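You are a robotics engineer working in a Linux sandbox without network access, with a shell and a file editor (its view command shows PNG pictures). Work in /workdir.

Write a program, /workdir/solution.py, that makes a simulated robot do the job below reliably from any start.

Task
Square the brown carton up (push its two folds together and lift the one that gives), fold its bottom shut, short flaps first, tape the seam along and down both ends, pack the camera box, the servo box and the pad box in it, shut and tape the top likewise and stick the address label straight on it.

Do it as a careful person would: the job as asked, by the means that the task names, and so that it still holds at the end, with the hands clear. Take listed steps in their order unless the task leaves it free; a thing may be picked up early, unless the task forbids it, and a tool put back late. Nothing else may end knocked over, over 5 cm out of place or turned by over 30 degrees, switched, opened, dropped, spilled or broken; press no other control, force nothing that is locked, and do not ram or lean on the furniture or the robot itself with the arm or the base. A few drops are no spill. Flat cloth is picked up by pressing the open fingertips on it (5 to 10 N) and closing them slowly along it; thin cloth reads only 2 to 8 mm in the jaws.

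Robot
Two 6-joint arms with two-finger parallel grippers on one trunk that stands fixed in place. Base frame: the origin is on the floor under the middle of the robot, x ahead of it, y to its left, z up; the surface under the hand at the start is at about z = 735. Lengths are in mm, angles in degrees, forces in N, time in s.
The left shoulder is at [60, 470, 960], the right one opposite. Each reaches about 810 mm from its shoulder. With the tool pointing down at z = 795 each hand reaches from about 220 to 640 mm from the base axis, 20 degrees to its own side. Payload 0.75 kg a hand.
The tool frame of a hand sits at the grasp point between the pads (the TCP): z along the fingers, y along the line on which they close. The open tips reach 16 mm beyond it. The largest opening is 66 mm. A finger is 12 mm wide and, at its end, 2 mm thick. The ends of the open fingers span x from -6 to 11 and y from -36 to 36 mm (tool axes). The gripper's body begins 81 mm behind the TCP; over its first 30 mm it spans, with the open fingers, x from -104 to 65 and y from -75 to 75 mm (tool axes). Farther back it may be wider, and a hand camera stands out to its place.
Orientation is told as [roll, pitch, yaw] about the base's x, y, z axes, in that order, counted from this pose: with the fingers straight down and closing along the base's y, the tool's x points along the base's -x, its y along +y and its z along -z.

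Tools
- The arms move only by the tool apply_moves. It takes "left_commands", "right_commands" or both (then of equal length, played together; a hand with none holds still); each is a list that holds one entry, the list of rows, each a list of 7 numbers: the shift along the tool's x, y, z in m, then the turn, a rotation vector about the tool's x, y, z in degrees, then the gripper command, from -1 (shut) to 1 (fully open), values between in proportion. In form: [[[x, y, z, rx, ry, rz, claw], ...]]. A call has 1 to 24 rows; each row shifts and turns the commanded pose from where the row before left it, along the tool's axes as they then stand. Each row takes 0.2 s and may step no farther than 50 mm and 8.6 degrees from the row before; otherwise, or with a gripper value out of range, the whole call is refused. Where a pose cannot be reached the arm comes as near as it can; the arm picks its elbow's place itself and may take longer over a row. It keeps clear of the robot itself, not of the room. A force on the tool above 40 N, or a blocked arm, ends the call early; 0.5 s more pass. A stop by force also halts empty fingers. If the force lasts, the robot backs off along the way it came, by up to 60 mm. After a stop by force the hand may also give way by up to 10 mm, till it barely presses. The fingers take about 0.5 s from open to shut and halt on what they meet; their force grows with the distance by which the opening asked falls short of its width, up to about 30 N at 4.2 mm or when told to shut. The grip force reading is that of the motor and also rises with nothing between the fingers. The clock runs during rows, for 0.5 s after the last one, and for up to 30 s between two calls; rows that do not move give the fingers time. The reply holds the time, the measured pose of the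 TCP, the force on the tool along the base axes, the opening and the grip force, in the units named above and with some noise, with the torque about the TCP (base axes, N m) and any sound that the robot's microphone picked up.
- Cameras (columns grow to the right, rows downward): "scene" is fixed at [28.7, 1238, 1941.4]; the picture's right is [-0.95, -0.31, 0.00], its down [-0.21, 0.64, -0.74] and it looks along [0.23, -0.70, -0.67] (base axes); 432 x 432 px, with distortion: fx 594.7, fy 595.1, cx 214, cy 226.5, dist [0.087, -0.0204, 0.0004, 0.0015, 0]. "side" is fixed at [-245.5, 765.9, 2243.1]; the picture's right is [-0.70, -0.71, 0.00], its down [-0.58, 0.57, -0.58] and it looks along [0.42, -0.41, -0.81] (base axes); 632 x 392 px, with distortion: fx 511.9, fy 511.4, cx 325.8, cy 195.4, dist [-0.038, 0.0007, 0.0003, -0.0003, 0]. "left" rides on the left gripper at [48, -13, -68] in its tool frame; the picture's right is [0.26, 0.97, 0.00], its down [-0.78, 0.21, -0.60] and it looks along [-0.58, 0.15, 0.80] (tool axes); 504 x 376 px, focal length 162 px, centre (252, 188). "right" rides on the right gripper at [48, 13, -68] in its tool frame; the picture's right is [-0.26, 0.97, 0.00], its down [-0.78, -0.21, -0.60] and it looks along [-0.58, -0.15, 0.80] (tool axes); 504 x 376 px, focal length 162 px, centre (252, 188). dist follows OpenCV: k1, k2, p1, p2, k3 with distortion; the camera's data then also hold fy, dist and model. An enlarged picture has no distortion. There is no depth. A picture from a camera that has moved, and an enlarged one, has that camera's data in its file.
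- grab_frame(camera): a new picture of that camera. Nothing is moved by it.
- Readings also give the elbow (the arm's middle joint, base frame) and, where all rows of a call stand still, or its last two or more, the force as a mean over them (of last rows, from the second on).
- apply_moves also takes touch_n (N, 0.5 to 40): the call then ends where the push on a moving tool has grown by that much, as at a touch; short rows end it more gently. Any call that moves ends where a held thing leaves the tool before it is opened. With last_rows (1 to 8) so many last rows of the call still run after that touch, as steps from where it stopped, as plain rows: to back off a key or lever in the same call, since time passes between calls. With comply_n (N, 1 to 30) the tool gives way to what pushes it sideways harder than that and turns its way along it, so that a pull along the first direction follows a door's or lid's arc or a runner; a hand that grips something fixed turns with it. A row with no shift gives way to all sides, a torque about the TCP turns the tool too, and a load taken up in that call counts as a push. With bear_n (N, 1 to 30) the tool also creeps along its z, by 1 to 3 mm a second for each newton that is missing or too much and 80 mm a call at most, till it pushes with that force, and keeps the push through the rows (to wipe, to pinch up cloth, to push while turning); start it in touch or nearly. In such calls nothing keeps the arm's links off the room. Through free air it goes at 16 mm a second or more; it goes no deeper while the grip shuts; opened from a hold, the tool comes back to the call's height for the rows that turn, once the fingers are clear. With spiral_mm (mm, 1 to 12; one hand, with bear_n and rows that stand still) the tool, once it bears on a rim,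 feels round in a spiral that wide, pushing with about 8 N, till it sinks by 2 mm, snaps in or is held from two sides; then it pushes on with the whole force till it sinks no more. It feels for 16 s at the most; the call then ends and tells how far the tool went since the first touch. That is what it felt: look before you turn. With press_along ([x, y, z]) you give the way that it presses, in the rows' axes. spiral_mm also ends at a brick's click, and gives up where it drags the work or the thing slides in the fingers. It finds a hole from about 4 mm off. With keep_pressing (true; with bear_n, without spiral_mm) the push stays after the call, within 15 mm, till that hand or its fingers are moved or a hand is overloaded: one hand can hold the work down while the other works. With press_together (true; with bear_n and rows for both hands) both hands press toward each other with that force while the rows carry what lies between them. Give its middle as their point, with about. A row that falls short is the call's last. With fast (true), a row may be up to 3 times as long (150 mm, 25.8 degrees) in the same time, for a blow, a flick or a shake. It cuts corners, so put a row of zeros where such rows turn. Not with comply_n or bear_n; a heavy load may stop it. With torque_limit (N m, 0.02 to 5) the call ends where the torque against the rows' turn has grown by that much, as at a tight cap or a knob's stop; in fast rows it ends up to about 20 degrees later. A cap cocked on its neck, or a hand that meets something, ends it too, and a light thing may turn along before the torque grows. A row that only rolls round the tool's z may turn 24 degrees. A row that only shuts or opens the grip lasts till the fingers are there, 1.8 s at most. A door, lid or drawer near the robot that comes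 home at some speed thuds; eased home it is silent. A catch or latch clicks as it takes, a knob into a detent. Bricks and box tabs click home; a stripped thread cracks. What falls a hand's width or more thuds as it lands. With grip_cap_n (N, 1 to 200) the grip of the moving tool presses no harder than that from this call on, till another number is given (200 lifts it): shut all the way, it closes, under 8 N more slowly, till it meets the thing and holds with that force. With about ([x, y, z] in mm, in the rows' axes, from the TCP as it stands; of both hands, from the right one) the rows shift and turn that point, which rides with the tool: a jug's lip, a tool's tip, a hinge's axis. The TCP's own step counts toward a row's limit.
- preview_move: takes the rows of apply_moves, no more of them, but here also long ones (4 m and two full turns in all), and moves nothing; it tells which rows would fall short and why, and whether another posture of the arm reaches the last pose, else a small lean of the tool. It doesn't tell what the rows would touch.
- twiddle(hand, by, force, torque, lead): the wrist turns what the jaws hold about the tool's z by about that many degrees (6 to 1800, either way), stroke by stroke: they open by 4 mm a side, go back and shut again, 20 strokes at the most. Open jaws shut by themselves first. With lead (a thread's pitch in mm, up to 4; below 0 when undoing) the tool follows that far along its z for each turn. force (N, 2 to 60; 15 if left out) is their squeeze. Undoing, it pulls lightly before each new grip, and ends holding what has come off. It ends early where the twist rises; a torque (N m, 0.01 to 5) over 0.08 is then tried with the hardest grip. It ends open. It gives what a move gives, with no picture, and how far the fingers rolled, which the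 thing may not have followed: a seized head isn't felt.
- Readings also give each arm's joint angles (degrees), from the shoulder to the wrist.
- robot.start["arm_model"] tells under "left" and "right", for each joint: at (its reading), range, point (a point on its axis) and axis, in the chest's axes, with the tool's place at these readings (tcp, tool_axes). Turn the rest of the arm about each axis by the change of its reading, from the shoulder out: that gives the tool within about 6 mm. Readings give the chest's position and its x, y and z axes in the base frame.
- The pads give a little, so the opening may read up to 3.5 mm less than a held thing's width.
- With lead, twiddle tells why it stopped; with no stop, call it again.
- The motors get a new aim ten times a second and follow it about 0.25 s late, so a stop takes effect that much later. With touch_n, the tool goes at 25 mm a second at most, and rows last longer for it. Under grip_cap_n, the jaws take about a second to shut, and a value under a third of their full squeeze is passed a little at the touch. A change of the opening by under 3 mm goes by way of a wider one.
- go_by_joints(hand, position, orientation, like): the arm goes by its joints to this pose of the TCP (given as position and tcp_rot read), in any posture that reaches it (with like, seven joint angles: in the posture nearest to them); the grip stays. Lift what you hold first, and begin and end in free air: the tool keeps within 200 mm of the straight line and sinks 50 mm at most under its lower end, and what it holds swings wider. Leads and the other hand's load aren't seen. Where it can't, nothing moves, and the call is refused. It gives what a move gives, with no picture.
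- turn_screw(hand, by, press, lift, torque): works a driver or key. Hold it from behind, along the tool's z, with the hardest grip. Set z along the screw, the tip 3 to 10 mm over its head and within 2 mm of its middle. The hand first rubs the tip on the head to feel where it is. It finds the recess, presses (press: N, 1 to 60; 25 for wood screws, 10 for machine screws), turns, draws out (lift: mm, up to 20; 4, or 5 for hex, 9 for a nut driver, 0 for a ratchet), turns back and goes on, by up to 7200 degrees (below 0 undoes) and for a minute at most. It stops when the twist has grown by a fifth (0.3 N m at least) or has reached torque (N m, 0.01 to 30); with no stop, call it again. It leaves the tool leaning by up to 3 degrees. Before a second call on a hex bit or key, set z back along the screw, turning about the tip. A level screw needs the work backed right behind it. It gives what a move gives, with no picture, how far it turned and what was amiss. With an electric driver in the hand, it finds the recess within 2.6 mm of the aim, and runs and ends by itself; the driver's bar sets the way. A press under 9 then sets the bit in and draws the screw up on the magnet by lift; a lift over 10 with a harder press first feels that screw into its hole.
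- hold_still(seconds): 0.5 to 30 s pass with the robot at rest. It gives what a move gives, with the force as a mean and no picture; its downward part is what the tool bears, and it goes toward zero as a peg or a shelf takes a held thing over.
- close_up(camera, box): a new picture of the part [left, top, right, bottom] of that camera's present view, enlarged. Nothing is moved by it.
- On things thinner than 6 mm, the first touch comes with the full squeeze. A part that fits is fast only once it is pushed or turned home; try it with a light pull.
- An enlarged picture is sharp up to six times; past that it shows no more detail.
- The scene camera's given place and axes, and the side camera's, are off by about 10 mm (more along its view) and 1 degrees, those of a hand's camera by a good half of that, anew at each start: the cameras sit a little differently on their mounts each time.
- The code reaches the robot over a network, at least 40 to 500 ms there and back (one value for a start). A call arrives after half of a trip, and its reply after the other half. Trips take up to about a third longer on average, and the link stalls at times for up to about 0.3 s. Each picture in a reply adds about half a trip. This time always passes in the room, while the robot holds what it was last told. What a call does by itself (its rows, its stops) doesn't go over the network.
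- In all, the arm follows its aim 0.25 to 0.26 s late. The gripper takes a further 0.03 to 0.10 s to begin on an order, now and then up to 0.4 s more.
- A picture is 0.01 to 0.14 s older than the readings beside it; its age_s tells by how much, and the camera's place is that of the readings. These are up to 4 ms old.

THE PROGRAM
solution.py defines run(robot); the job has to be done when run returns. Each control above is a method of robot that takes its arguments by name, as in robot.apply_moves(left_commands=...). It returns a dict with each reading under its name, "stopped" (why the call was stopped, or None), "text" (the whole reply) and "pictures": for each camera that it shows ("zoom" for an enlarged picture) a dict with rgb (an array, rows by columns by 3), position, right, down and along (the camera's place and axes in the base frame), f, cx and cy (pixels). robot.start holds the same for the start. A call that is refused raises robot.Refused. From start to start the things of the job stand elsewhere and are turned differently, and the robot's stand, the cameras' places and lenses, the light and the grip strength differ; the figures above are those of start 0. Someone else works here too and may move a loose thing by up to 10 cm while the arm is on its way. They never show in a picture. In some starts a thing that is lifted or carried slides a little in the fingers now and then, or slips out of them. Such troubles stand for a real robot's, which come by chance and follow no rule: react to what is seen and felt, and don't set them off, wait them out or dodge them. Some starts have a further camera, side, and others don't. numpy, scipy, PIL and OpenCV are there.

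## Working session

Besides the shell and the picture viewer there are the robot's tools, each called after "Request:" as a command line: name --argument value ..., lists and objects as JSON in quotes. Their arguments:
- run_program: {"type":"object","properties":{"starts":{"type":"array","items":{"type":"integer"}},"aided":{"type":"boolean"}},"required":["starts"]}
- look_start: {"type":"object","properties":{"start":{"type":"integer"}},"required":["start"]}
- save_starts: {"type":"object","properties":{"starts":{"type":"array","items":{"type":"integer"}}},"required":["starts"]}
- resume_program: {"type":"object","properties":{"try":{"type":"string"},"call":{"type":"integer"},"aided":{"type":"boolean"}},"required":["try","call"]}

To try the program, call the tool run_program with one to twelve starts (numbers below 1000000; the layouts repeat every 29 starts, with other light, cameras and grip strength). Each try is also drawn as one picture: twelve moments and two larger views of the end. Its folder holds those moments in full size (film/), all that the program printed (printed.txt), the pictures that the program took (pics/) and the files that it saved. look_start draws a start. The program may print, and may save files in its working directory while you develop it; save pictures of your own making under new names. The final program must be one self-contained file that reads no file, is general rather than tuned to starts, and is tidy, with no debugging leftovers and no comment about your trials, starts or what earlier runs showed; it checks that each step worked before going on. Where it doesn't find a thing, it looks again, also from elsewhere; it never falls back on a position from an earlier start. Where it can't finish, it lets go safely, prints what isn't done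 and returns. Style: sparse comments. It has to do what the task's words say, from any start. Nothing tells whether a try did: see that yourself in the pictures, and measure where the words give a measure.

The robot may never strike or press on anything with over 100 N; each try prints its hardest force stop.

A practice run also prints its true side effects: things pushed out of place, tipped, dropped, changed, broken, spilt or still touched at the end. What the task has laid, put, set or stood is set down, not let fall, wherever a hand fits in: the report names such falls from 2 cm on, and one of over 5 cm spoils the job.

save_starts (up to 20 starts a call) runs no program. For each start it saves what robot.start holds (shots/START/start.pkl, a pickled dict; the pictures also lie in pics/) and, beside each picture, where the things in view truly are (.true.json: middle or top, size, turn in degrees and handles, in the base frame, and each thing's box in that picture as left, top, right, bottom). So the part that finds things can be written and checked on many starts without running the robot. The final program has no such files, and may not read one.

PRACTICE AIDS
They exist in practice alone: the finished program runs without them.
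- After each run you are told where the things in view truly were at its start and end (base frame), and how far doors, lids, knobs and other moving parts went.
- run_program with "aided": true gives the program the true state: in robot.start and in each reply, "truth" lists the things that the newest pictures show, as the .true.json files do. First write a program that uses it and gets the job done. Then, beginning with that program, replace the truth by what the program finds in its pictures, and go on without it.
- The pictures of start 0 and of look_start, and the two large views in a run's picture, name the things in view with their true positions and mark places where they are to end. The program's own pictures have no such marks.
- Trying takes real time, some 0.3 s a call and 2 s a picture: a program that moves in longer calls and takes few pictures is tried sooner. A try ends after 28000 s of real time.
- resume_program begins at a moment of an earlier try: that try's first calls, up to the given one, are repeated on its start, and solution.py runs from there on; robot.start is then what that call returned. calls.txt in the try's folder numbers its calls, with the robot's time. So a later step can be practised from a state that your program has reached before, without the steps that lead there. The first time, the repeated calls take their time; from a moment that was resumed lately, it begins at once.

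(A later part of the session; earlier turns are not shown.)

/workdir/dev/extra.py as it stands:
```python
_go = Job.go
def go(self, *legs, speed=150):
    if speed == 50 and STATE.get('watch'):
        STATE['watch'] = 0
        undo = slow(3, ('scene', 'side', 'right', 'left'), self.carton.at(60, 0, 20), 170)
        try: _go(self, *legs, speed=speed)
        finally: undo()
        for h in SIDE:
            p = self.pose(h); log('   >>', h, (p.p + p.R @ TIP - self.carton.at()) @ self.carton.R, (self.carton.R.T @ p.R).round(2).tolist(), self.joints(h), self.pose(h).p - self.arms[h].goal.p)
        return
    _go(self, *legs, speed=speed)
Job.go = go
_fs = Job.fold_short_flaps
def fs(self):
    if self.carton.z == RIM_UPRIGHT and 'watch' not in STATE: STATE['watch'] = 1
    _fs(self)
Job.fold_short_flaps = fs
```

```bash
cd /workdir; sed -n 401,806p dev/src/f_job.py; cat dev/src/g_run.py
```

```text
            return [tucking(rim, hand, *at) for hand in SIDE]

        deep = [both(*at) for at in ((33, 0), (24, -22), (18, -34), (12, -42))]
        self.come_to_carton(*zip(both(-42, 95, 22), both(-25, -8, 22), both(10, 50, 22), *deep))
        for hand in RIGHT, LEFT:
            backing = [tucking(rim, OTHER[hand], *at, 22) for at in ((-30, 60), (-25, -8), (-6, -8))]
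            self.go([tucking(rim, hand, -30, 55, 22), backing[0]], *backing[1:], speed=80)
            self.go(*[tucking(rim, hand, *at) for at in ((10, 50, 22), (32, 25), (33, 0))], speed=50)
            self.go([tucking(rim, hand, 15, 70, 22), backing[1]], [tucking(rim, hand, -30, 70, 22), backing[0]], speed=100)
        self.go(both(0, 70), both(33, 50), deep[0], speed=80)
        self.go(*deep[1:], speed=40)
        self.wait(8)
        self.go(both(30, -5), both(20, 95), speed=100)
        self.rest()
        self.locate((before[0], 86, before[2], 86), (before[0], 15, before[2], 86), (before[0], 86, before[2], 15), before)
        if min(self.flaps[1::2]) < 55:
            raise Trouble('a short flap still stands')

    def go_to_station(self, mm=10, degrees=4):
        """Slides and turns the carton by a long flap."""
        goal = self.station._replace(z=self.carton.z)
        for _ in range(3):
            rim, flap = self.carton, self.flaps[2]
            if flap > 25 or rim.near(goal, mm, degrees) and rim.x > min(goal.x - 6, self.bench.edge + 62):
                return
            way = [pinching(rim.toward(goal, t), flap, 2, 0) for t in np.linspace(0, 1, 8)]
            self.come_to_carton([pinching(rim, flap, 70, 44), *way])
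            self.go(pinching(rim, flap, 0, 44), speed=80)
            self.jaws(LEFT, 0)
            self.go(*way, speed=80)
            self.jaws(LEFT, 40)
            self.go(pinching(goal, flap, 70, 40))
            self.carton = goal
            self.rest(LEFT)
            self.locate()
        if not self.carton.near(goal, 25, 8):
            raise Trouble('the carton cannot be moved into place')

    def fold_long_flaps(self):
        self.go_to_station(20, 7)
        rim, before = self.carton, self.flaps
        start = min(*before[::2], 0) - 25
        above = [pose.moved(60 * EZ) for pose in folding(rim, start, 92)]
        self.come_to_carton(*zip(above, folding(rim, start, 65), folding(rim, 94)))
        self.go(folding(rim, start, 90), folding(rim, start + 5, 65), speed=80)
        self.go(*[folding(rim, angle) for angle in np.linspace(start + 15, 94, 12)], speed=60)
        self.wait(5)
        self.go(folding(rim, 60), folding(rim, 0, 80), speed=100)
        self.rest()
        self.locate(SPRUNG, (0, 86, 0, 86), before)
        if min(self.flaps[::2]) < 30:
            raise Trouble('a long flap does not stay folded')

    def flip(self):
        rim = self.carton
        middle = rim._replace(z=rim.z - 56.5)
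        high, down = self.station._replace(yaw=rim.yaw, z=TABLE + 185), self.station._replace(yaw=rim.yaw, z=TABLE + 56)

        def pinch(frame, roll, tilt, up=0):
            return flipping(frame._replace(z=frame.z + up), roll, tilt, -1, 10)

        above = flipping(middle._replace(z=middle.z + 60), 0, 30, 45)
        carry = [pinch(middle, 0, 36, 20), *[pinch(high, roll, 12 * cos(roll)) for roll in range(0, 181, 15)]]
        carry += [pinch(down, 180, -30, 24)]
        self.come_to_carton(*zip(above, pinch(middle, 0, 38), *carry))
        self.go(flipping(middle, 0, 38, 18), flipping(middle, 0, 38, 6))
        self.go(flipping(middle, 0, 38, 0), pinch(middle, 0, 38), speed=30)
        self.go(*carry, speed=100)
        self.carton, self.flaps = down._replace(z=RIM_UPRIGHT), OPEN
        self.go(pinch(down, 180, -32), speed=30)
        self.go(flipping(down._replace(z=down.z + 2), 180, -32, 3), flipping(down._replace(z=down.z + 9), 180, -32, 25), speed=40)
        self.go(flipping(down._replace(z=down.z + 110), 180, -15, 60))
        self.rest()

    def is_bottom_up(self):
        """The outline is the same either way up, but only the bottom has tape across it."""
        top = self.locate()._replace(z=RIM_BOTTOM_UP)
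        taped = np.median(self.tape_contrasts(top)[:3]) > .04
        if taped != (self.carton.z == RIM_BOTTOM_UP):
            self.carton = top if taped else top._replace(z=RIM_UPRIGHT)
            self.locate(SHUT if taped else OPEN)
        return taped

    def turn_over(self):
        if self.is_bottom_up():
            self.flip()
            if self.is_bottom_up():
                raise Trouble('the carton has not turned over')

    # Taping

    def grip_gun(self):
        gun = self.come_near('tape gun', lambda gun: [gripping(gun, 90), gripping(gun), gripping(gun, 180)])
        self.go(gripping(gun, 30), speed=100)
        self.trim(RIGHT)
        self.go(gripping(gun), speed=60)
        if not 17 < self.jaws(RIGHT, 0) < 26:
            self.jaws(RIGHT, 40)
            raise Trouble('the handle is not between the fingers')
        self.held[RIGHT] = 'tape gun', GUN_GRIPPED
        self.arms[RIGHT].weight = GUN_WEIGHT

    def gun_grip(self):
        grip = self.in_hand(RIGHT, *HELD_GUN)
        self.arms[RIGHT].contact = grip.p + grip.R @ GUN_ROLLER
        return grip

    def lower_gun(self):
        """Sets the gun down; if it sags, the table turns it back in the fingers."""
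        rest, grip = self.gun_rest, self.held[RIGHT][1]
        down = laying_down(rest, grip, 0)
        self.go(laying_down(rest, grip, 1, 30), laying_down(rest, grip, 1, 10))
        self.go(*[laying_down(rest, grip, share) for share in (1, .75, .5, .25)], down.moved(-3 * EZ), speed=40)
        self.forget_load(RIGHT)
        self.go(down.moved(-EZ), speed=25)
        self.jaws(RIGHT, 40)
        self.note('tape gun', rest)
        self.go(down.moved(130 * EZ))

    def right_gun(self):
        """Points the hand more and more upward, till the gun's own weight has turned it back in the fingers."""
        ready = self.arms[RIGHT].q
        for tilt in range(24, 81, 8):
            if sag(self.gun_grip()) < 8:
                break
            self.swing(RIGHT, np.r_[WRIST_OVER[:3], 0, -10 - tilt, 0])
            self.wait(1.5)
        self.swing(RIGHT, ready)

    def take_gun(self):
        """Stands the gun up beyond the carton; if it stays askew in the fingers, it is laid down and gripped anew."""
        stations = (170, 70, 0), FAR_END, (125, 12, 0), (0, 12, 12), (-125, 12, 58), NEAR_END
        _, ready = easiest_posture([rolling(self.carton, GUN_GRIPPED, *at) for at in stations])
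        for _ in range(3):
            self.grip_gun()
            self.go(self.arms[RIGHT].goal.moved(180 * EZ))
            self.swing(RIGHT, WRIST_OVER, ready)
            if sag(self.gun_grip()) > 8:
                self.right_gun()
            if abs(sag(self.gun_grip())) < 13:
                return
            self.put_gun()
        raise Trouble('the gun does not stay firm in the fingers')

    def put_gun(self):
        rim, hand = self.carton, self.arms[RIGHT].goal
        if hand.R[2, 2] > -.8:
            along = (hand.p + hand.R @ (GUN_GRIPPED.p + GUN_GRIPPED.R @ GUN_ROLLER) - rim.at()) @ rim.e
            self.go(*[rolling(rim, GUN_GRIPPED, at, 70, 0) for at in (np.clip(1.3 * along, -180, 170), 170)], speed=120)
            self.swing(RIGHT, WRIST_OVER, postures(gripping(self.gun_rest, 180))[0])
        self.gun_grip()
        self.lower_gun()

    def roll(self, *stations, push=ZERO, twist=0, deeper=ZERO, speed=25):
        """Moves the roller through (along, up, lean) stations, and tells whether tape was heard to run."""
        poses, rips = [rolling(self.carton, self.held[RIGHT][1], *at, push, twist) for at in stations], self.heard.count('rip')
        self.go(*[pose._replace(p=pose.p + deeper) for pose in poses], speed=speed)
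        return self.heard.count('rip') > rips

    def lay_on_wall(self, along, heights, lean, force, twist):
        """Rolls over an end wall till the tape takes. The weaker the grip, the farther the wrist has to twist."""
        stations, sign = [(along, up, lean) for up in np.linspace(*heights, 7)], -np.sign(along)
        inward, twist = sign * self.carton.e, twist + lack(self.reply['right_gripper_force'], 33)
        for extra in 0, 3, 6:
            bearing = dict(push=force * inward, twist=sign * (twist + extra), deeper=extra * inward)
            self.roll(stations[0], deeper=-min(extra, 3) * inward)
            self.roll(stations[0], **bearing)
            if self.roll(*stations[1:], **bearing):
                return
        raise Trouble('the tape does not take')

    def lay_on_seam(self, *stations, speed=40):
        ran = self.roll(*[(along, 10, lean) for along, lean in stations], push=-8 * EZ, speed=speed)
        if not ran or 'snap' in self.heard:
            raise Trouble('the tape does not run unbroken along the seam')

    def tape_far_end(self):
        _, low, lean = FAR_END
        self.roll((160, 40, -5), FAR_END, speed=150)
        self.gun_grip()
        self.roll((135, low, lean), speed=50)
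        self.lay_on_wall(125, (low, -7), lean, 5.5, 5)
        self.heard.clear()
        self.roll((127, -7, lean))
        self.roll((127, 18, -20), (105, 18, 0), speed=40)

    def tape_seam(self):
        rim = self.carton
        self.gun_grip()
        self.roll((105, 12, 0))
        self.lay_on_seam((105, 0), (85, 4), (65, 8), speed=25)
        self.go(holding(rim, 0), holding(rim, 40).moved(-15 * rim.e), speed=60)
        self.go(steadying(rim, 60).moved(70 * rim.w - 40 * rim.e))
        for stretch in ((65, 8), (20, 11)), ((20, 11), (-30, 14)), ((-30, 14), (-70, 19)):
            self.lay_on_seam(*stretch)
        self.go(steadying(rim, 30), steadying(rim, 0), steadying(rim, -2, 15), speed=80)
        self.lay_on_seam((-70, 19), (-105, 25))

    def tape_near_end(self):
        """Rolls the tape down the near wall and draws it over the blade."""
        along, low, lean = NEAR_END
        self.roll((-108, 14, 30), (-130, 14, 50), (-130, -16, lean), speed=40)
        self.gun_grip()
        self.lay_on_wall(along, (-16, low), lean, 5, 7)
        self.roll((-132, low, lean), speed=40)
        for station in CUTTING:
            self.roll(station, speed=60)
            if 'snap' in self.heard[-1:]:
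                return
        raise Trouble('the tape is not cut')

    def tape_contrasts(self, rim):
        """How far the tape's hue stands out from the card, thrice along the seam and at both ends."""
        patches = [(rim.at(along, 0, CARD), EZ) for along in (-75, 0, 75)]
        patches += [(rim.at(end * (END + CARD / 2), 0, -25), end * rim.e) for end in (-1, 1)]
        return [max(strip_contrast(view, *patch, rim.w) for view in self.carton_views) for patch in patches]

    def is_taped(self):
        self.approach(inspecting(self.carton))
        rim = self.locate(SHUT, SPRUNG)
        return min(self.flaps[::2]) > 78 and min(self.tape_contrasts(rim)) > .02

    def tape(self, last):
        rim = self.locate(self.flaps, SPRUNG, SHUT)
        if min(self.flaps[::2]) > 70 and self.is_taped():
            return
        if rim.x < self.bench.edge + 45:
            raise Trouble('the carton is too near the edge to be pressed on')
        self.take_gun()
        self.approach(holding(rim, 90), holding(rim, 0))
        self.go(holding(rim, 10), speed=60)
        self.go(holding(rim, -1, 19), speed=30)
        self.tape_far_end()
        self.tape_seam()
        self.tape_near_end()
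        self.go(steadying(rim, 0), steadying(rim, 60).moved(60 * rim.w))
        self.rest(LEFT)
        if last:
            self.bench.bulk['carton'] = standing_carton(vec(*rim[:3], 90, *SHUT), rim.z)
            self.gun_rest = plan_return(self.bench, self.gun_home)
        self.put_gun()
        if not self.is_taped():
            raise Trouble('the tape does not run along the seam and down both ends')

    # Packing

    def spread_long_flaps(self):
        rim = self.carton
        self.come_to_carton(*zip(spreading(rim, 8, 130), spreading(rim, 10), spreading(rim, -90)))
        self.go(spreading(rim, 9, 90), spreading(rim, 10), speed=100)
        self.go(*[spreading(rim, angle) for angle in range(-10, -91, -10)], speed=60)
        self.wait(5)
        self.go(spreading(rim, -55), spreading(rim, -28, 60), spreading(rim, 0, 110), speed=100)
        self.rest()
        self.locate(SPREAD, OPEN)
        if max(self.flaps[::2]) > -25:
            raise Trouble('a long flap does not stay open')

    def plan_pick(self, name, place):
        """The grip and the hand's poses, from above the box to its seat."""
        width, plans = BOXES[name][1], []
        for grip, yaw in product(box_grips(name), (0, 180)):
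            R, jaw = turn(yaw * EZ) @ place.R, min(66, width + 18)
            above, down, lifted = (within_reach(grip.pose(LEFT, R, place.at(up=up), jaw), limit=596) for up in (65, 0, 190))
            path = [above, down, lifted, *packing(self.carton, name, grip, width)]
            room = self.bench.gap(hand_points(down), name).min()
            present = norm(turn_between(self.arms[LEFT].goal.R, above.R)) < 15
            plans.append((min(easiest_posture(path)[0], 20) - lack(room, 8) + 15 * present, grip, path))
        return max(plans, key=lambda plan: plan[0])[1:]

    def put_box_back(self):
        name, grip = self.held[LEFT]
        place, now = self.places[name], self.arms[LEFT].goal
        over, down = (within_reach(grip.pose(LEFT, place.R, place.at(up=up)), limit=596) for up in (190, 0))
        self.go(within_reach(now.moved((over.p - now.p) * EZ)), over, down.moved(20 * EZ))
        self.go(down, speed=30)
        self.forget_load(LEFT)
        self.note(name, place)
        self.jaws(LEFT, 66)
        self.go(down.moved(80 * EZ))

    def grip_box(self, name):
        """Grips a box, which may have fallen on its edge; returns the hand's pose above and the box's shape."""
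        self.find(name)
        self.slide_box(name)
        place = self.come_near(name, lambda place: self.plan_pick(name, place)[1])
        grip, (_, down, lifted, *_) = self.plan_pick(name, place)
        self.go(down.moved(25 * EZ), speed=100)
        self.trim(LEFT)
        self.go(down, speed=50)
        misses = np.abs(vec(*BOXES[name][1:]) - 1.5 - self.jaws(LEFT, 0))
        if misses.min() > 5:
            self.jaws(LEFT, down.jaw)
            raise Trouble(f'the {name} is not between the fingers')
        self.held[LEFT], self.places[name] = (name, grip), place._replace(yaw=heading((down.R @ grip.R)[:, 0]))
        del self.bench.bulk[name]
        return lifted.opened(0), KINDS[name].shapes[misses.argmin()]

    def is_packed(self, name):
        """Looks down into the carton for the box's colour."""
        rim = self.carton
        floor = vec(*[rim.at(*at, FLOOR + 32 - rim.z) for at in product(range(-100, 101, 5), range(-65, 66, 5))])
        share = KINDS[name].look.colour(self.view(LEFT).colours(floor)).mean()
        self.rest(LEFT)
        return share > .005

    def pack(self, name):
        rim, look = self.locate(), KINDS[name].look
        if name not in self.bench.bulk:
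            self.approach(peering(rim))
            if self.is_packed(name):
                return
        lifted, parts = self.grip_box(name)
        width = 2 * parts[0][0].half[1]
        way = packing(rim, name, self.held[LEFT][1], width)
        self.go(lifted, *way[:2])
        self.go(way[2], speed=80)
        way = packing(rim, name, self.in_hand(LEFT, (parts, look._replace(outside=neither(look.inside, black)))), width)
        self.go(way[3], speed=60)
        self.trim(LEFT)
        self.go(way[4], speed=40)
        self.jaws(LEFT, width + 5)
        self.forget_load(LEFT)
        self.go(*way[3:1:-1], way[1].opened(66), speed=100)
        if not self.is_packed(name):
            raise Trouble(f'the {name} is not in the carton')

    # The label

    def take_label(self):
        """Peels the label off its feeder by its free edge."""
        def way(label, roll):
            return peeling(label, roll) + [label_pinch(label_seat(self.carton), roll, *at) for at in LAYING]

        label = self.find('label')
        roll = easiest((0, 180), lambda roll: [[pose] for pose in way(label, roll)])
        label = self.come_near('label', lambda label: way(label, roll))
        _, before, pinch, *away = peeling(label, roll)
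        self.go(before)
        self.trim(RIGHT)
        self.go(pinch, speed=40)
        self.jaws(RIGHT, 0)
        self.go(*away[:2], speed=40)
        self.held[RIGHT] = 'label', roll
        self.go(away[2], label_pinch(label_seat(self.carton), roll, *LAYING[0]))
        if self.spot('label', self.look(label.at(), 150, [RIGHT]), label):
            self.forget_load(RIGHT)
            raise Trouble('the label has stayed on its feeder')

    def lay_label(self):
        """Lays the label down, the far edge first, and pins it while the fingers come away from its glue."""
        rim, pin = self.carton, (LABEL_SEAT[0] + 34, LABEL_SEAT[1] + 8)
        way = [label_pinch(label_seat(rim), self.held[RIGHT][1], *at) for at in LAYING]
        self.forget_load(RIGHT)
        self.go(way[1])
        self.go(*way[2:6], speed=30)
        self.approach(dabbing(rim, pin[0] + 20, 40, 60), dabbing(rim, *pin, 0))
        self.go(dabbing(rim, *pin, 14), speed=100)
        self.go(dabbing(rim, *pin, 2), dabbing(rim, *pin, -1, 13), speed=40)
        self.go(*way[6:-1], speed=30)
        self.go(way[-1], speed=80)
        self.go(dabbing(rim, *pin, 14), dabbing(rim, pin[0] + 20, 40, 60), speed=80)
        self.rest()

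    def label_on(self, rim):
        """The label's place along and across the carton's top and its skew; None if it is not there."""
        top, views = rim._replace(z=rim.z + CARD), self.look(rim.at(), 170)
        fits = [fit(views, lambda x: put(LABEL, top.shifted(*x)), LABEL_LOOK, (along, LABEL_SEAT[1], 0), (15, 10, 8),
                    (24, 12, 6, 3)) for along in LABEL_SEAT[0] + vec(0, -30, 30)]
        x, support = max(fits, key=lambda f: f[1].sum())
        return x if support.max() > .45 else None

    def stick_label(self):
        rim = self.locate(SHUT)
        if self.label_on(rim) is None:
            self.take_label()
            self.lay_label()
            rim = self.locate(SHUT)
        place = self.label_on(rim)
        if place is not None:
            spots = [place[:2] + (along, across) for along in (42, 21, 0, -21, -42) for across in (0, 27, -27)]
            self.approach(dabbing(rim, *spots[0], 70), *[dabbing(rim, *spot, 0) for spot in spots[2::6]])
            self.dab(rim, *spots)
            self.go(self.arms[LEFT].goal.moved(15 * EZ), dabbing(rim, 30, 60, 80))
            self.rest(LEFT)
            place = self.label_on(self.locate(SHUT))
        if place is None or abs(place[2]) > 6:
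            raise Trouble('the label does not lie straight on the top')

    def dab(self, rim, *spots):
        """Presses each spot, and stays on the last."""
        legs = [pose for spot in spots for pose in (dabbing(rim, *spot, 12), dabbing(rim, *spot, 2), dabbing(rim, *spot, -1, 8),
                                                   dabbing(rim, *spot, -1, 8), dabbing(rim, *spot, 2), dabbing(rim, *spot, 12))]
        self.go(self.arms[LEFT].goal.moved(12 * EZ), *legs[:-2], speed=50)

    def steps(self):
        return [('survey the bench', self.survey), ('make room for the carton', self.nudge_gun), ('lay the carton ready', self.make_room),
                ('square the carton', self.square), ('stand it bottom up', self.stand_up),
                ('fold the short bottom flaps', self.fold_short_flaps), ('move it beside the gun', self.go_to_station),
                ('fold the long bottom flaps', self.fold_long_flaps), ('tape the bottom', self.tape, False),
                ('turn it upright', self.turn_over), ('line it up', self.go_to_station), ('open the top', self.spread_long_flaps),
                *[(f'pack the {name}', self.pack, name) for name in BOXES],
                ('fold the short top flaps', self.fold_short_flaps), ('fold the long top flaps', self.fold_long_flaps),
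                ('tape the top', self.tape, True), ('stick the label on', self.stick_label)]


def run(robot):
    job = Job(robot)
    steps = job.steps()
    for i, (_, *step) in enumerate(steps):
        try:
            job.attempt(*step)
        except Trouble as trouble:
            print(f'Stopped, as {trouble}. Not done: ' + '; '.join(name for name, *_ in steps[i:]) + '.')
            return
    print('The carton is packed, taped and labelled.')
```

```bash
cd /workdir; cat dev/src/b_vision.py
```

```text
# ---------------------------------------------------------------- shapes

class Solid:
    """A block or a disc about its own origin, with points and tangents along its edges."""

    def __init__(self, outline, height, step, is_round=False):
        count = len(outline)
        self.is_round = is_round
        self.corners = np.array([(x, y, z) for z in (-height / 2, height / 2) for x, y in outline])
        self.half = np.abs(self.corners).max(0)
        edges = [(k + i, k + (i + 1) % count) for k in (0, count) for i in range(count)]
        points, tangents = [], []
        for a, b in self.corners[edges + [(i, i + count) for i in range(count)]]:
            pieces = round(norm(b - a) / step)
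            points += [a + (b - a) * (i + .5) / pieces for i in range(pieces)]
            tangents += [unit(b - a)] * pieces
        self.points, self.tangents = np.array(points), np.array(tangents)

    def distance(self, points):
        beyond = np.abs(points) - self.half
        if self.is_round:
            beyond = np.stack([norm(points[..., :2], axis=-1) - self.half[0], beyond[..., 2]], -1)
        return norm(np.maximum(beyond, 0), axis=-1) + np.minimum(beyond.max(-1), 0)


def block(x, y, z, step=10):
    return Solid(vec((-x, -y), (x, -y), (x, y), (-x, y)) / 2, z, step)


def disc(radius, height, step=8):
    return Solid([radius * level(a)[:2] for a in range(0, 360, 12)], height, step, True)


def placed(parts, R, origin):
    """A shape is a list of parts: (solid, axes, middle)."""
    return [(solid, R @ axes, origin + R @ middle) for solid, axes, middle in parts]


def upright(solid, *middle):
    return solid, np.eye(3), vec(*middle)


def edge_points(parts):
    return np.vstack([solid.points @ axes.T + middle for solid, axes, middle in parts])


def distance(parts, points):
    return np.min([solid.distance((points - middle) @ axes) for solid, axes, middle in parts], 0)


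CARD, FLAP, LONG, SHORT = 3.5, 76, 220, 150
END, FLANK = LONG / 2 + CARD / 2, SHORT / 2 + CARD / 2
RIM_BOTTOM_UP, RIM_UPRIGHT = TABLE + 176.5, TABLE + 102.5
WALLS = block(LONG, CARD, 101, 12), block(SHORT, CARD, 94, 12)
FLAPS = block(LONG - 3, CARD, FLAP, 12), block(SHORT - 8, CARD, FLAP, 12)


def carton(shear, upper, lower):
    """The tube along z. Walls count anticlockwise from the long one at -y; a flap folded inward is at 90."""
    parts, corner = [], -LONG / 2 * EX - SHORT / 2 * level(shear)
    for i, direction in enumerate((0, shear, 180, 180 + shear)):
        wall, axes = WALLS[i % 2], turn(direction * EZ)
        middle = corner + axes @ vec(wall.half[0], -CARD / 2, 0)
        corner = corner + 2 * wall.half[0] * axes[:, 0]
        parts.append((wall, axes, middle))
        for end, angle in ((1, upper[i]), (-1, lower[i])):
            flap = axes @ turn(-end * angle * EX)
            parts.append((FLAPS[i % 2], flap, middle + end * (wall.half[2] * EZ + FLAP / 2 * flap[:, 2])))
    return parts


def lying_carton(x):
    """x: the middle and heading of the wall on the table, and the angle of the short walls."""
    frame, shear = Frame(*x[:3]), x[3]
    middle = frame.at(SHORT / 2 * cos(shear), 0, CARD + SHORT / 2 * sin(shear))
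    return placed(carton(shear, [0] * 4, [0] * 4), np.c_[frame.e, EZ, -frame.w], middle)


def standing_carton(x, rim):
    """x: middle, heading, shear and the angles of the upper flaps."""
    frame, lower = Frame(*x[:3], rim), 90 * (rim == RIM_UPRIGHT)
    return placed(carton(x[3], x[4:], [lower] * 4), frame.R, frame.at(up=-50.5))


GUN_HEIGHT, LABEL_HEIGHT = TABLE + 29, TABLE + 75
GUN_HANDLE = [upright(block(129, 20.5, 28, 14), -87, -17, -1.4), upright(block(2, 20.6, 1, 1.7), -150.6, -17, 12.2)]
GUN_HUB, GUN_REEL = upright(disc(38.3, 3, 4), 38, 10.5, 23.4), upright(disc(55, 50, 6), 38, 10.5, 0)
GUN_RED = [GUN_HANDLE[0], upright(block(4, 20.6, 28.1, 3), -149.6, -17, -1.4), GUN_HUB]
GUN_BODY = [GUN_HANDLE[0], upright(disc(53, 58, 12), 38, 10.5, 0), upright(block(75, 45, 56, 12), 116.5, -40, 0)]
GUN_GRIP, GUN_ROLLER, GUN_NOSE = vec(-35, -16.5, -6), vec(142, -49, 0), vec(150, -49, -29)
GUN_IN_HAND = np.diag([1.0, -1.0, -1.0])
LABEL = [upright(block(100, 76, .3, 5), 0, 0, 0)]
FEEDER = [upright(block(120, 118, 75), 33, 0, -37.5)]
STAND = [upright(block(370, 1200, 100, 100), 0, 0, 783)]
BOXES = {'camera box': (90, 52, 34), 'servo box': (75, 45, 40), 'pad box': (65, 42, 32)}
GRIPPER = [upright(block(56, 150, 30, 20), 0, 0, -96), upright(block(17, 44, 20, 20), 56.5, 0, -80),
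           upright(block(49, 42, 40, 20), -79.5, 0, -115), upright(block(60, 70, 110, 25), 0, 0, -165)]
FINGERS = [upright(block(24, 50, 97, 25), 2.5, 0, -32.5)]
GRIPPER_POINTS = np.vstack([edge_points(GRIPPER)] + [solid.corners + middle for solid, _, middle in GRIPPER])


def hand_points(pose):
    gap = 33 if pose.jaw is None else pose.jaw / 2
    fingers = [TIP + (x * (5.1 + .2 * back), y * (gap + 2 + .41 * back), -back)
               for back, x, y in product((0, 20, 40, 60), (-1, 1), (-1, 1))]
    return np.vstack([GRIPPER_POINTS, fingers]) @ pose.R.T + pose.p


# ---------------------------------------------------------------- colours

def tint(rgb):
    rgb = rgb + 3
    total = rgb.sum(-1)
    return (rgb[..., 0] - rgb[..., 2]) / total, rgb[..., 1] / total - 1 / 3, total


def brown(rgb):
    warm, green, total = tint(rgb)
    return (warm > .085) & (green > -.05) & (green < .04) & (total > 90)


def blue(rgb):
    warm, green, total = tint(rgb)
    return (warm < -.06) & (np.abs(green + .005) < .025) & (total > 90)


def red(rgb):
    warm, green, total = tint(rgb)
    pure = rgb[..., 1] - rgb[..., 2] < .25 * (rgb[..., 0] - rgb[..., 2])
    return (warm > .14) & (green < -.05) & pure & (total > 60)


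def rosy(rgb):
    """Red, even in glare."""
    r, g, b = np.moveaxis(rgb, -1, 0)
    return (r - g > .12 * r + 5) & (g - b < .3 * (r - b))


def teal(rgb):
    warm, green, total = tint(rgb)
    return (warm < -.12) & (green > .04) & (total > 50)


def purple(rgb):
    warm, green, total = tint(rgb)
    return (warm < -.1) & (green < -.05) & (total > 50)


def white(rgb):
    warm, green, total = tint(rgb)
    return (np.abs(warm - .01) < .06) & (np.abs(green) < .025) & (total > 430)


def black(rgb):
    return (rgb.sum(-1) < 200) & (np.ptp(rgb, axis=-1) < 8 + .2 * rgb.max(-1))


def glare(rgb):
    return rgb.min(-1) > 215


def either(*colours):
    return lambda rgb: np.any([colour(rgb) for colour in colours], 0)


def neither(*colours):
    return lambda rgb: ~np.any([colour(rgb) for colour in colours], 0)


class Look(NamedTuple):
    """A thing's telling colour, and the colours inside and outside its outline."""
    colour: Callable
    inside: Callable
    outside: Callable


FLAT_LOOK = Look(brown, brown, blue)
CARTON_LOOK = Look(brown, brown, neither(brown, black))
GUN_LOOK = Look(red, red, neither(red, black))
HELD_GUN = [(GUN_HANDLE + [part], Look(colour, colour, neither(colour, glare)))
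            for part, colour in ((GUN_HUB, rosy), (GUN_REEL, either(rosy, brown)))]
LABEL_LOOK = Look(white, white, neither(white))
BOX_LOOKS = {name: Look(colour, either(colour, white), either(blue, brown))
             for name, colour in zip(BOXES, (teal, purple, red))}


# ---------------------------------------------------------------- vision

FIXED_ERRORS = [12, 12, 12, 1, 1, 1]
ARM_ERRORS = [5, 5, 5, .6, .6, .6, .8, .6, .5, 3, 1.5, 3]
PICTURE_ERRORS = [.7, .7, .7, .1, .1, .1]
CELL = 5
GRID = np.stack(np.meshgrid(np.arange(150, 950, CELL), np.arange(-700, 750, CELL), [0.0], indexing='ij'), -1)[:, :, 0]


class Rig:
    """Corrections to each camera's mount (shift, turn) and, for the hands, to the joint readings."""

    def __init__(self, cameras):
        self.slots, self.spread = {}, []
        for camera in cameras:
            errors = ARM_ERRORS if camera in SIDE else FIXED_ERRORS
            self.slots[camera] = slice(len(self.spread), len(self.spread) + len(errors))
            self.spread = self.spread + errors
        self.values = np.zeros(len(self.spread))

    def __getitem__(self, camera):
        return self.values[self.slots[camera]]


class View:
    """A picture and the corrected place of its camera."""

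    def __init__(self, rig, camera, picture, joints=None):
        self.rig, self.camera, self.joints = rig, camera, joints
        self.rgb = picture['rgb'].astype('f4')
        self.size = vec(*self.rgb.shape[1::-1])
        self.focal, self.centre = float(picture['f']), vec(picture['cx'], picture['cy']) - .5
        u, _, v = np.linalg.svd(np.c_[picture['right'], picture['down'], picture['along']])
        p, R = (ZERO, np.eye(3)) if joints is None else chain(camera, joints)[:2]
        self.mount = R.T @ (vec(*picture['position']) - p), R.T @ u @ v
        self.place(np.zeros(6))

    def place(self, slack):
        errors, self.slack = self.rig[self.camera], slack
        self.carrier = (ZERO, np.eye(3)) if self.joints is None else chain(self.camera, self.joints + errors[6:])
        p, R = self.carrier[:2]
        self.position = p + R @ (self.mount[0] + errors[:3]) + slack[:3]
        self.R = turn(slack[3:]) @ R @ turn(errors[3:6]) @ self.mount[1]

    def jacobian(self):
        """How the camera shifts and turns with the rig's values."""
        J = np.zeros((6, len(self.rig.values)))
        own = J[:, self.rig.slots[self.camera]]
        own[:3, :3] = own[3:, 3:6] = self.carrier[1]
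        if self.joints is not None:
            axes, pivots = self.carrier[2:]
            own[:, 6:] = np.c_[np.radians(np.cross(axes, self.position - pivots)), axes].T
        return J

    def project(self, points):
        d = (points - self.position) @ self.R
        return d[..., :2] / np.maximum(d[..., 2:], 1) * self.focal + self.centre, d[..., 2]

    def sample(self, pixels):
        flat = pixels.reshape(-1, pixels.shape[-2], 2).astype('f4')
        rgb = cv2.remap(self.rgb, flat[..., 0], flat[..., 1], cv2.INTER_LINEAR, borderValue=0)
        return rgb.reshape(*pixels.shape[:-1], 3)

    def colours(self, points):
        return self.sample(self.project(points)[0])

    def outline(self, parts):
        """The indices of the edge points on the silhouette, their pixels, outward normals and depths."""
        points = edge_points(parts)
        pixels, depth = self.project(points)
        along = self.project(points + np.vstack([solid.tangents @ axes.T for solid, axes, _ in parts]))[0] - pixels
        seen = np.flatnonzero((depth > 25) & (pixels > 2).all(1) & (pixels < self.size - 3).all(1))
        normals = along[seen, ::-1] * vec(1, -1) / np.maximum(norm(along[seen], axis=1, keepdims=True), 1e-9)
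        probes = pixels[seen] + vec(.2, 3, -.2, -3)[:, None, None] * normals
        covered = np.zeros(probes.shape[:2], bool)
        for solid, axes, middle in parts:
            corners, z = self.project(np.vstack([solid.corners, solid.points]) @ axes.T + middle)
            corners = corners[z > 15] if z.min() < 15 else corners[:len(solid.corners)]
            if len(corners) > 2:
                hull = corners[cv2.convexHull(corners.astype('f4'), returnPoints=False)[:, 0]]
                inward = (np.roll(hull, -1, 0) - hull)[:, ::-1] * vec(-1, 1)
                covered |= (probes @ inward.T >= (hull * inward).sum(1)).all(-1)
        ahead, behind = covered[:2].any(0), covered[2:].any(0)
        normals[ahead] *= -1
        on = ahead != behind
        return seen[on], pixels[seen[on]], normals[on], depth[seen[on]]

    def match(self, parts, look, reach):
        """The silhouette points that have a fitting colour edge within reach, its pixels and its normals."""
        index, pixels, normals, depth = self.outline(parts)
        self.expected = len(index)
        if not len(index):
            return index, pixels, normals
        reach = (reach * self.focal / depth)[:, None]
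        step = np.maximum(reach / 14, .7)
        rgb = self.sample(pixels[:, None] + (np.arange(-17, 18) * step)[..., None] * normals[:, None])
        away = np.abs(np.arange(-14, 15)) * step / (reach + 1)
        score = norm(rgb[:, 2:-4] - rgb[:, 4:-2], axis=2) * (1 - .4 * away) * (away < 1)
        score *= look.inside(rgb[:, :-6]) & look.outside(rgb[:, 6:])
        rows, best = np.arange(len(index)), score.argmax(1)
        ramp = rgb[rows[:, None], best[:, None] + np.arange(7)] - rgb[rows, best + 6][:, None]
        share = np.clip((ramp * ramp[:, :1]).sum(2) / np.maximum((ramp[:, :1] ** 2).sum(2), 1), 0, 1)
        edge = pixels + (best - 17.5 + share.sum(1))[:, None] * step * normals
        found = score[rows, best] > 8
        return index[found], edge[found], normals[found]


def fit(views, shape, look, guess, spread, reaches=(16, 8, 4, 2.5), rig=None):
    """Fits the parameters of a shape, and the rig if given, to the edges in the views.

    Returns them with the share of the outline that each view confirms."""
    guess, x, count = vec(*guess), vec(*guess), len(guess)
    shared = count + (len(rig.values) if rig else 0)
    prior = np.r_[spread, rig.spread if rig else [], PICTURE_ERRORS * len(views)] ** -2.0
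    for view in views:
        view.place(np.zeros(6))
    for reach in reaches:
        matches = [view.match(shape(x), look, reach) for view in views]
        for _ in range(3):
            points = edge_points(shape(x))
            slopes = np.stack([edge_points(shape(x + .01 * d)) - points for d in np.eye(count)], -1) / .01
            normal, support = np.diag(prior), np.zeros(len(views))
            gradient = prior * np.concatenate([x - guess, rig.values if rig else []] + [v.slack for v in views])
            for i, (view, (index, edge, across)) in enumerate(zip(views, matches)):
                pixels, depth = view.project(points[index])
                miss, scale = ((pixels - edge) * across).sum(1), view.focal / depth
                pull = np.c_[across * view.focal, -((pixels - view.centre) * across).sum(1)] / depth[:, None] @ view.R.T
                camera = -np.c_[pull, np.radians(np.cross(points[index] - view.position, pull))]
                J = np.c_[np.einsum('ni,nij->nj', pull, slopes[index]), camera @ view.jacobian()[:, :shared - count], camera]
                weight = 1 / (np.maximum(.5, reach / 5 * scale) ** 2 + miss ** 2)
                at = np.r_[:shared, shared + 6 * i:shared + 6 * i + 6]
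                normal[np.ix_(at, at)] += J.T @ (J * weight[:, None])
                gradient[at] += J.T @ (weight * miss)
                support[i] = (np.abs(miss) < 2 * scale).sum() / max(view.expected, 20)
            step = -np.linalg.solve(normal, gradient)
            x += step[:count]
            if rig:
                rig.values += step[count:shared]
            for view, change in zip(views, step[shared:].reshape(-1, 6)):
                view.place(view.slack + change)
    return x, support


def strip_contrast(view, middle, normal, across):
    """How much redder a strip through a point of the carton is than the card beside it."""
    view.place(np.zeros(6))
    if unit(view.position - middle) @ normal < .15:
        return 0
    line = middle + np.linspace(-10, 10, 5)[:, None] * np.cross(across, normal)
    strip, card = (view.colours(line + vec(*offsets)[:, None, None] * across).reshape(-1, 3)
                   for offsets in ((-12, -6, 6, 12), (-52, -42, 42, 52)))
    if brown(card).mean() < .5:
        return 0
    redness = [np.median((rgb[:, 0] - rgb[:, 1]) / (rgb[:, :2].sum(1) + 6)) for rgb in (strip, card[brown(card)])]
    return redness[0] - redness[1]


def search(views, shape, look, yaws, near, allowed):
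    """The place (x, y, yaw) in the allowed cells where a shape's shadow best covers its colour."""
    plane = GRID + near[2] * EZ
    seen = [view.colours(plane) for view in views]
    seen = [.6 * look.inside(rgb).astype('f4') + .4 * look.colour(rgb).astype('f4') for rgb in seen]
    best = []
    for yaw in yaws:
        parts = shape(vec(near[0], near[1], yaw))
        score = np.zeros(plane.shape[:2], 'f4')
        for view, mask in zip(views, seen):
            stamp = np.zeros((141, 141), 'u1')
            for solid, axes, middle in parts:
                rays = solid.corners @ axes.T + middle - view.position
                shadow = view.position + rays * (near[2] - view.position[2]) / np.minimum(rays[:, 2:], -20)
                cv2.fillConvexPoly(stamp, cv2.convexHull(((shadow - near)[:, 1::-1] / CELL + 70.5).astype('i4')), 1)
            kernel = (2.0 * stamp - cv2.dilate(stamp, np.ones((7, 7), 'u1'))) / max(stamp.sum(), 1)
            score += cv2.filter2D(mask, -1, kernel.astype('f4'), borderType=cv2.BORDER_CONSTANT)
        cell = np.unravel_index(np.where(allowed, score, -9).argmax(), score.shape)
        best.append((score[cell], *plane[cell][:2], yaw))
    return vec(*max(best)[1:])
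```

```bash
cd /workdir; rm -f dev/extra.py; cp -r dev/src dev/src_bak_1600; ls runs | tail -20; cat dev/L; W=220 dev/L 103_start15 3 3 | head -120
```

```text
095_start18
095_start3
095_start34
095_start5
095_start6
095_start7
096_start15
096_start5
097_start5
098_start5
099_start5
100_start5
101_start5
102_start9
103_start1
103_start12
103_start13
103_start15
103_start5
103_start9
#!/bin/bash
# L run [from-step] [-a]: log without moves
case $1 in *start*) G=$1;; *) G="$1*";; esac
for f in /workdir/runs/$G/log.txt; do echo "## $f" | sed 's,/workdir/runs/,,'
awk -v s="${2:-0}" -v e="${3:-99}" '/^===== [0-9]/{on=($2>=s && $2<=e)} on' $f | if [ "$4" = a ]; then cat; else grep -v '^     fit' | awk '!/^  \./ || /STOP|REACH/'; fi | cut -c1-${W:-230}
done
## 103_start15/log.txt
===== 3 square the carton, call 124, 134s, cpu 9
   plan_flat  (432 132 -80.4)
   plan_box servo box (322 387 66.3)
   plan_box pad box (497 362 129.3)
   plan_box camera box (589 289 96.0)
   find carton (433 132 -80.4) TRUE [434.0, 132.0, 737.0] -80.0 tilt 0 lW=2
   find carton (435 132 -79.8) TRUE [436.0, 133.0, 737.0] -80.0 tilt 0 lW=2
   plan_flat  (435 132 -79.8)
   plan_box servo box (322 387 66.3)
   plan_box pad box (497 362 129.3)
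   plan_box camera box (589 289 96.0)
   find carton (436 132 -79.8) TRUE [436.0, 133.0, 737.0] -80.0 tilt 0 lW=2
   find carton (434 131 -80.1) TRUE [436.0, 131.0, 737.0] -80.0 tilt 0 lW=2
   plan_flat  (434 131 -80.1)
   plan_box servo box (322 387 66.3)
   plan_box pad box (497 362 129.3)
   plan_box camera box (589 289 96.0)
   find carton (435 131 -80.1) TRUE [436.0, 131.0, 737.0] -80.0 tilt 0 lW=2
   find carton (437 129 -80.0) TRUE [438.0, 130.0, 737.0] -80.0 tilt 0 lW=2
   plan_flat  (430 135 -80.0)
   plan_box servo box (322 387 66.3)
   plan_box pad box (497 362 129.3)
   plan_box camera box (589 289 96.0)
   find carton (437 129 -80.0) TRUE [438.0, 130.0, 737.0] -80.0 tilt 0 lW=2
   TROUBLE the left hand is held back ['square:1568', 'pry:1527', 'go:2173']
   lying (430 144 -78.0) 26.3 TRUE [431.0, 142.0, 737.0] -78.0 tilt 0 lW=26
   come_to (430 144 -78.0) [429.  142.4 -78.1] [0.25, 0.53, 0.75, 0.52]
  . 223 264s a  l [441 103 917] e[-42.3 225.9 -10.5] r13.0 F[1 0 2] o0.1  STOP stopped in row 10 (right hand): the held thing left the tool; the commanded pose is now the measured one 
   TROUBLE stopped in row 10 (right hand): the held thing left the tool; the commanded pose is now the measured one ['square:1570', 'bend_past_square:1550', 'go:2173']
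   TROUBLE in locate_lying the carton is not as it should be
   lying (442 126 -76.3) 136.2 TRUE [402.0, 264.0, 758.0] -76.0 tilt 11 lW=13
   TROUBLE in come_to_carton the carton has been moved
   TROUBLE the carton has been moved ['square:1570', 'bend_past_square:1545', 'g:2081']
===== FAILED square the carton
```

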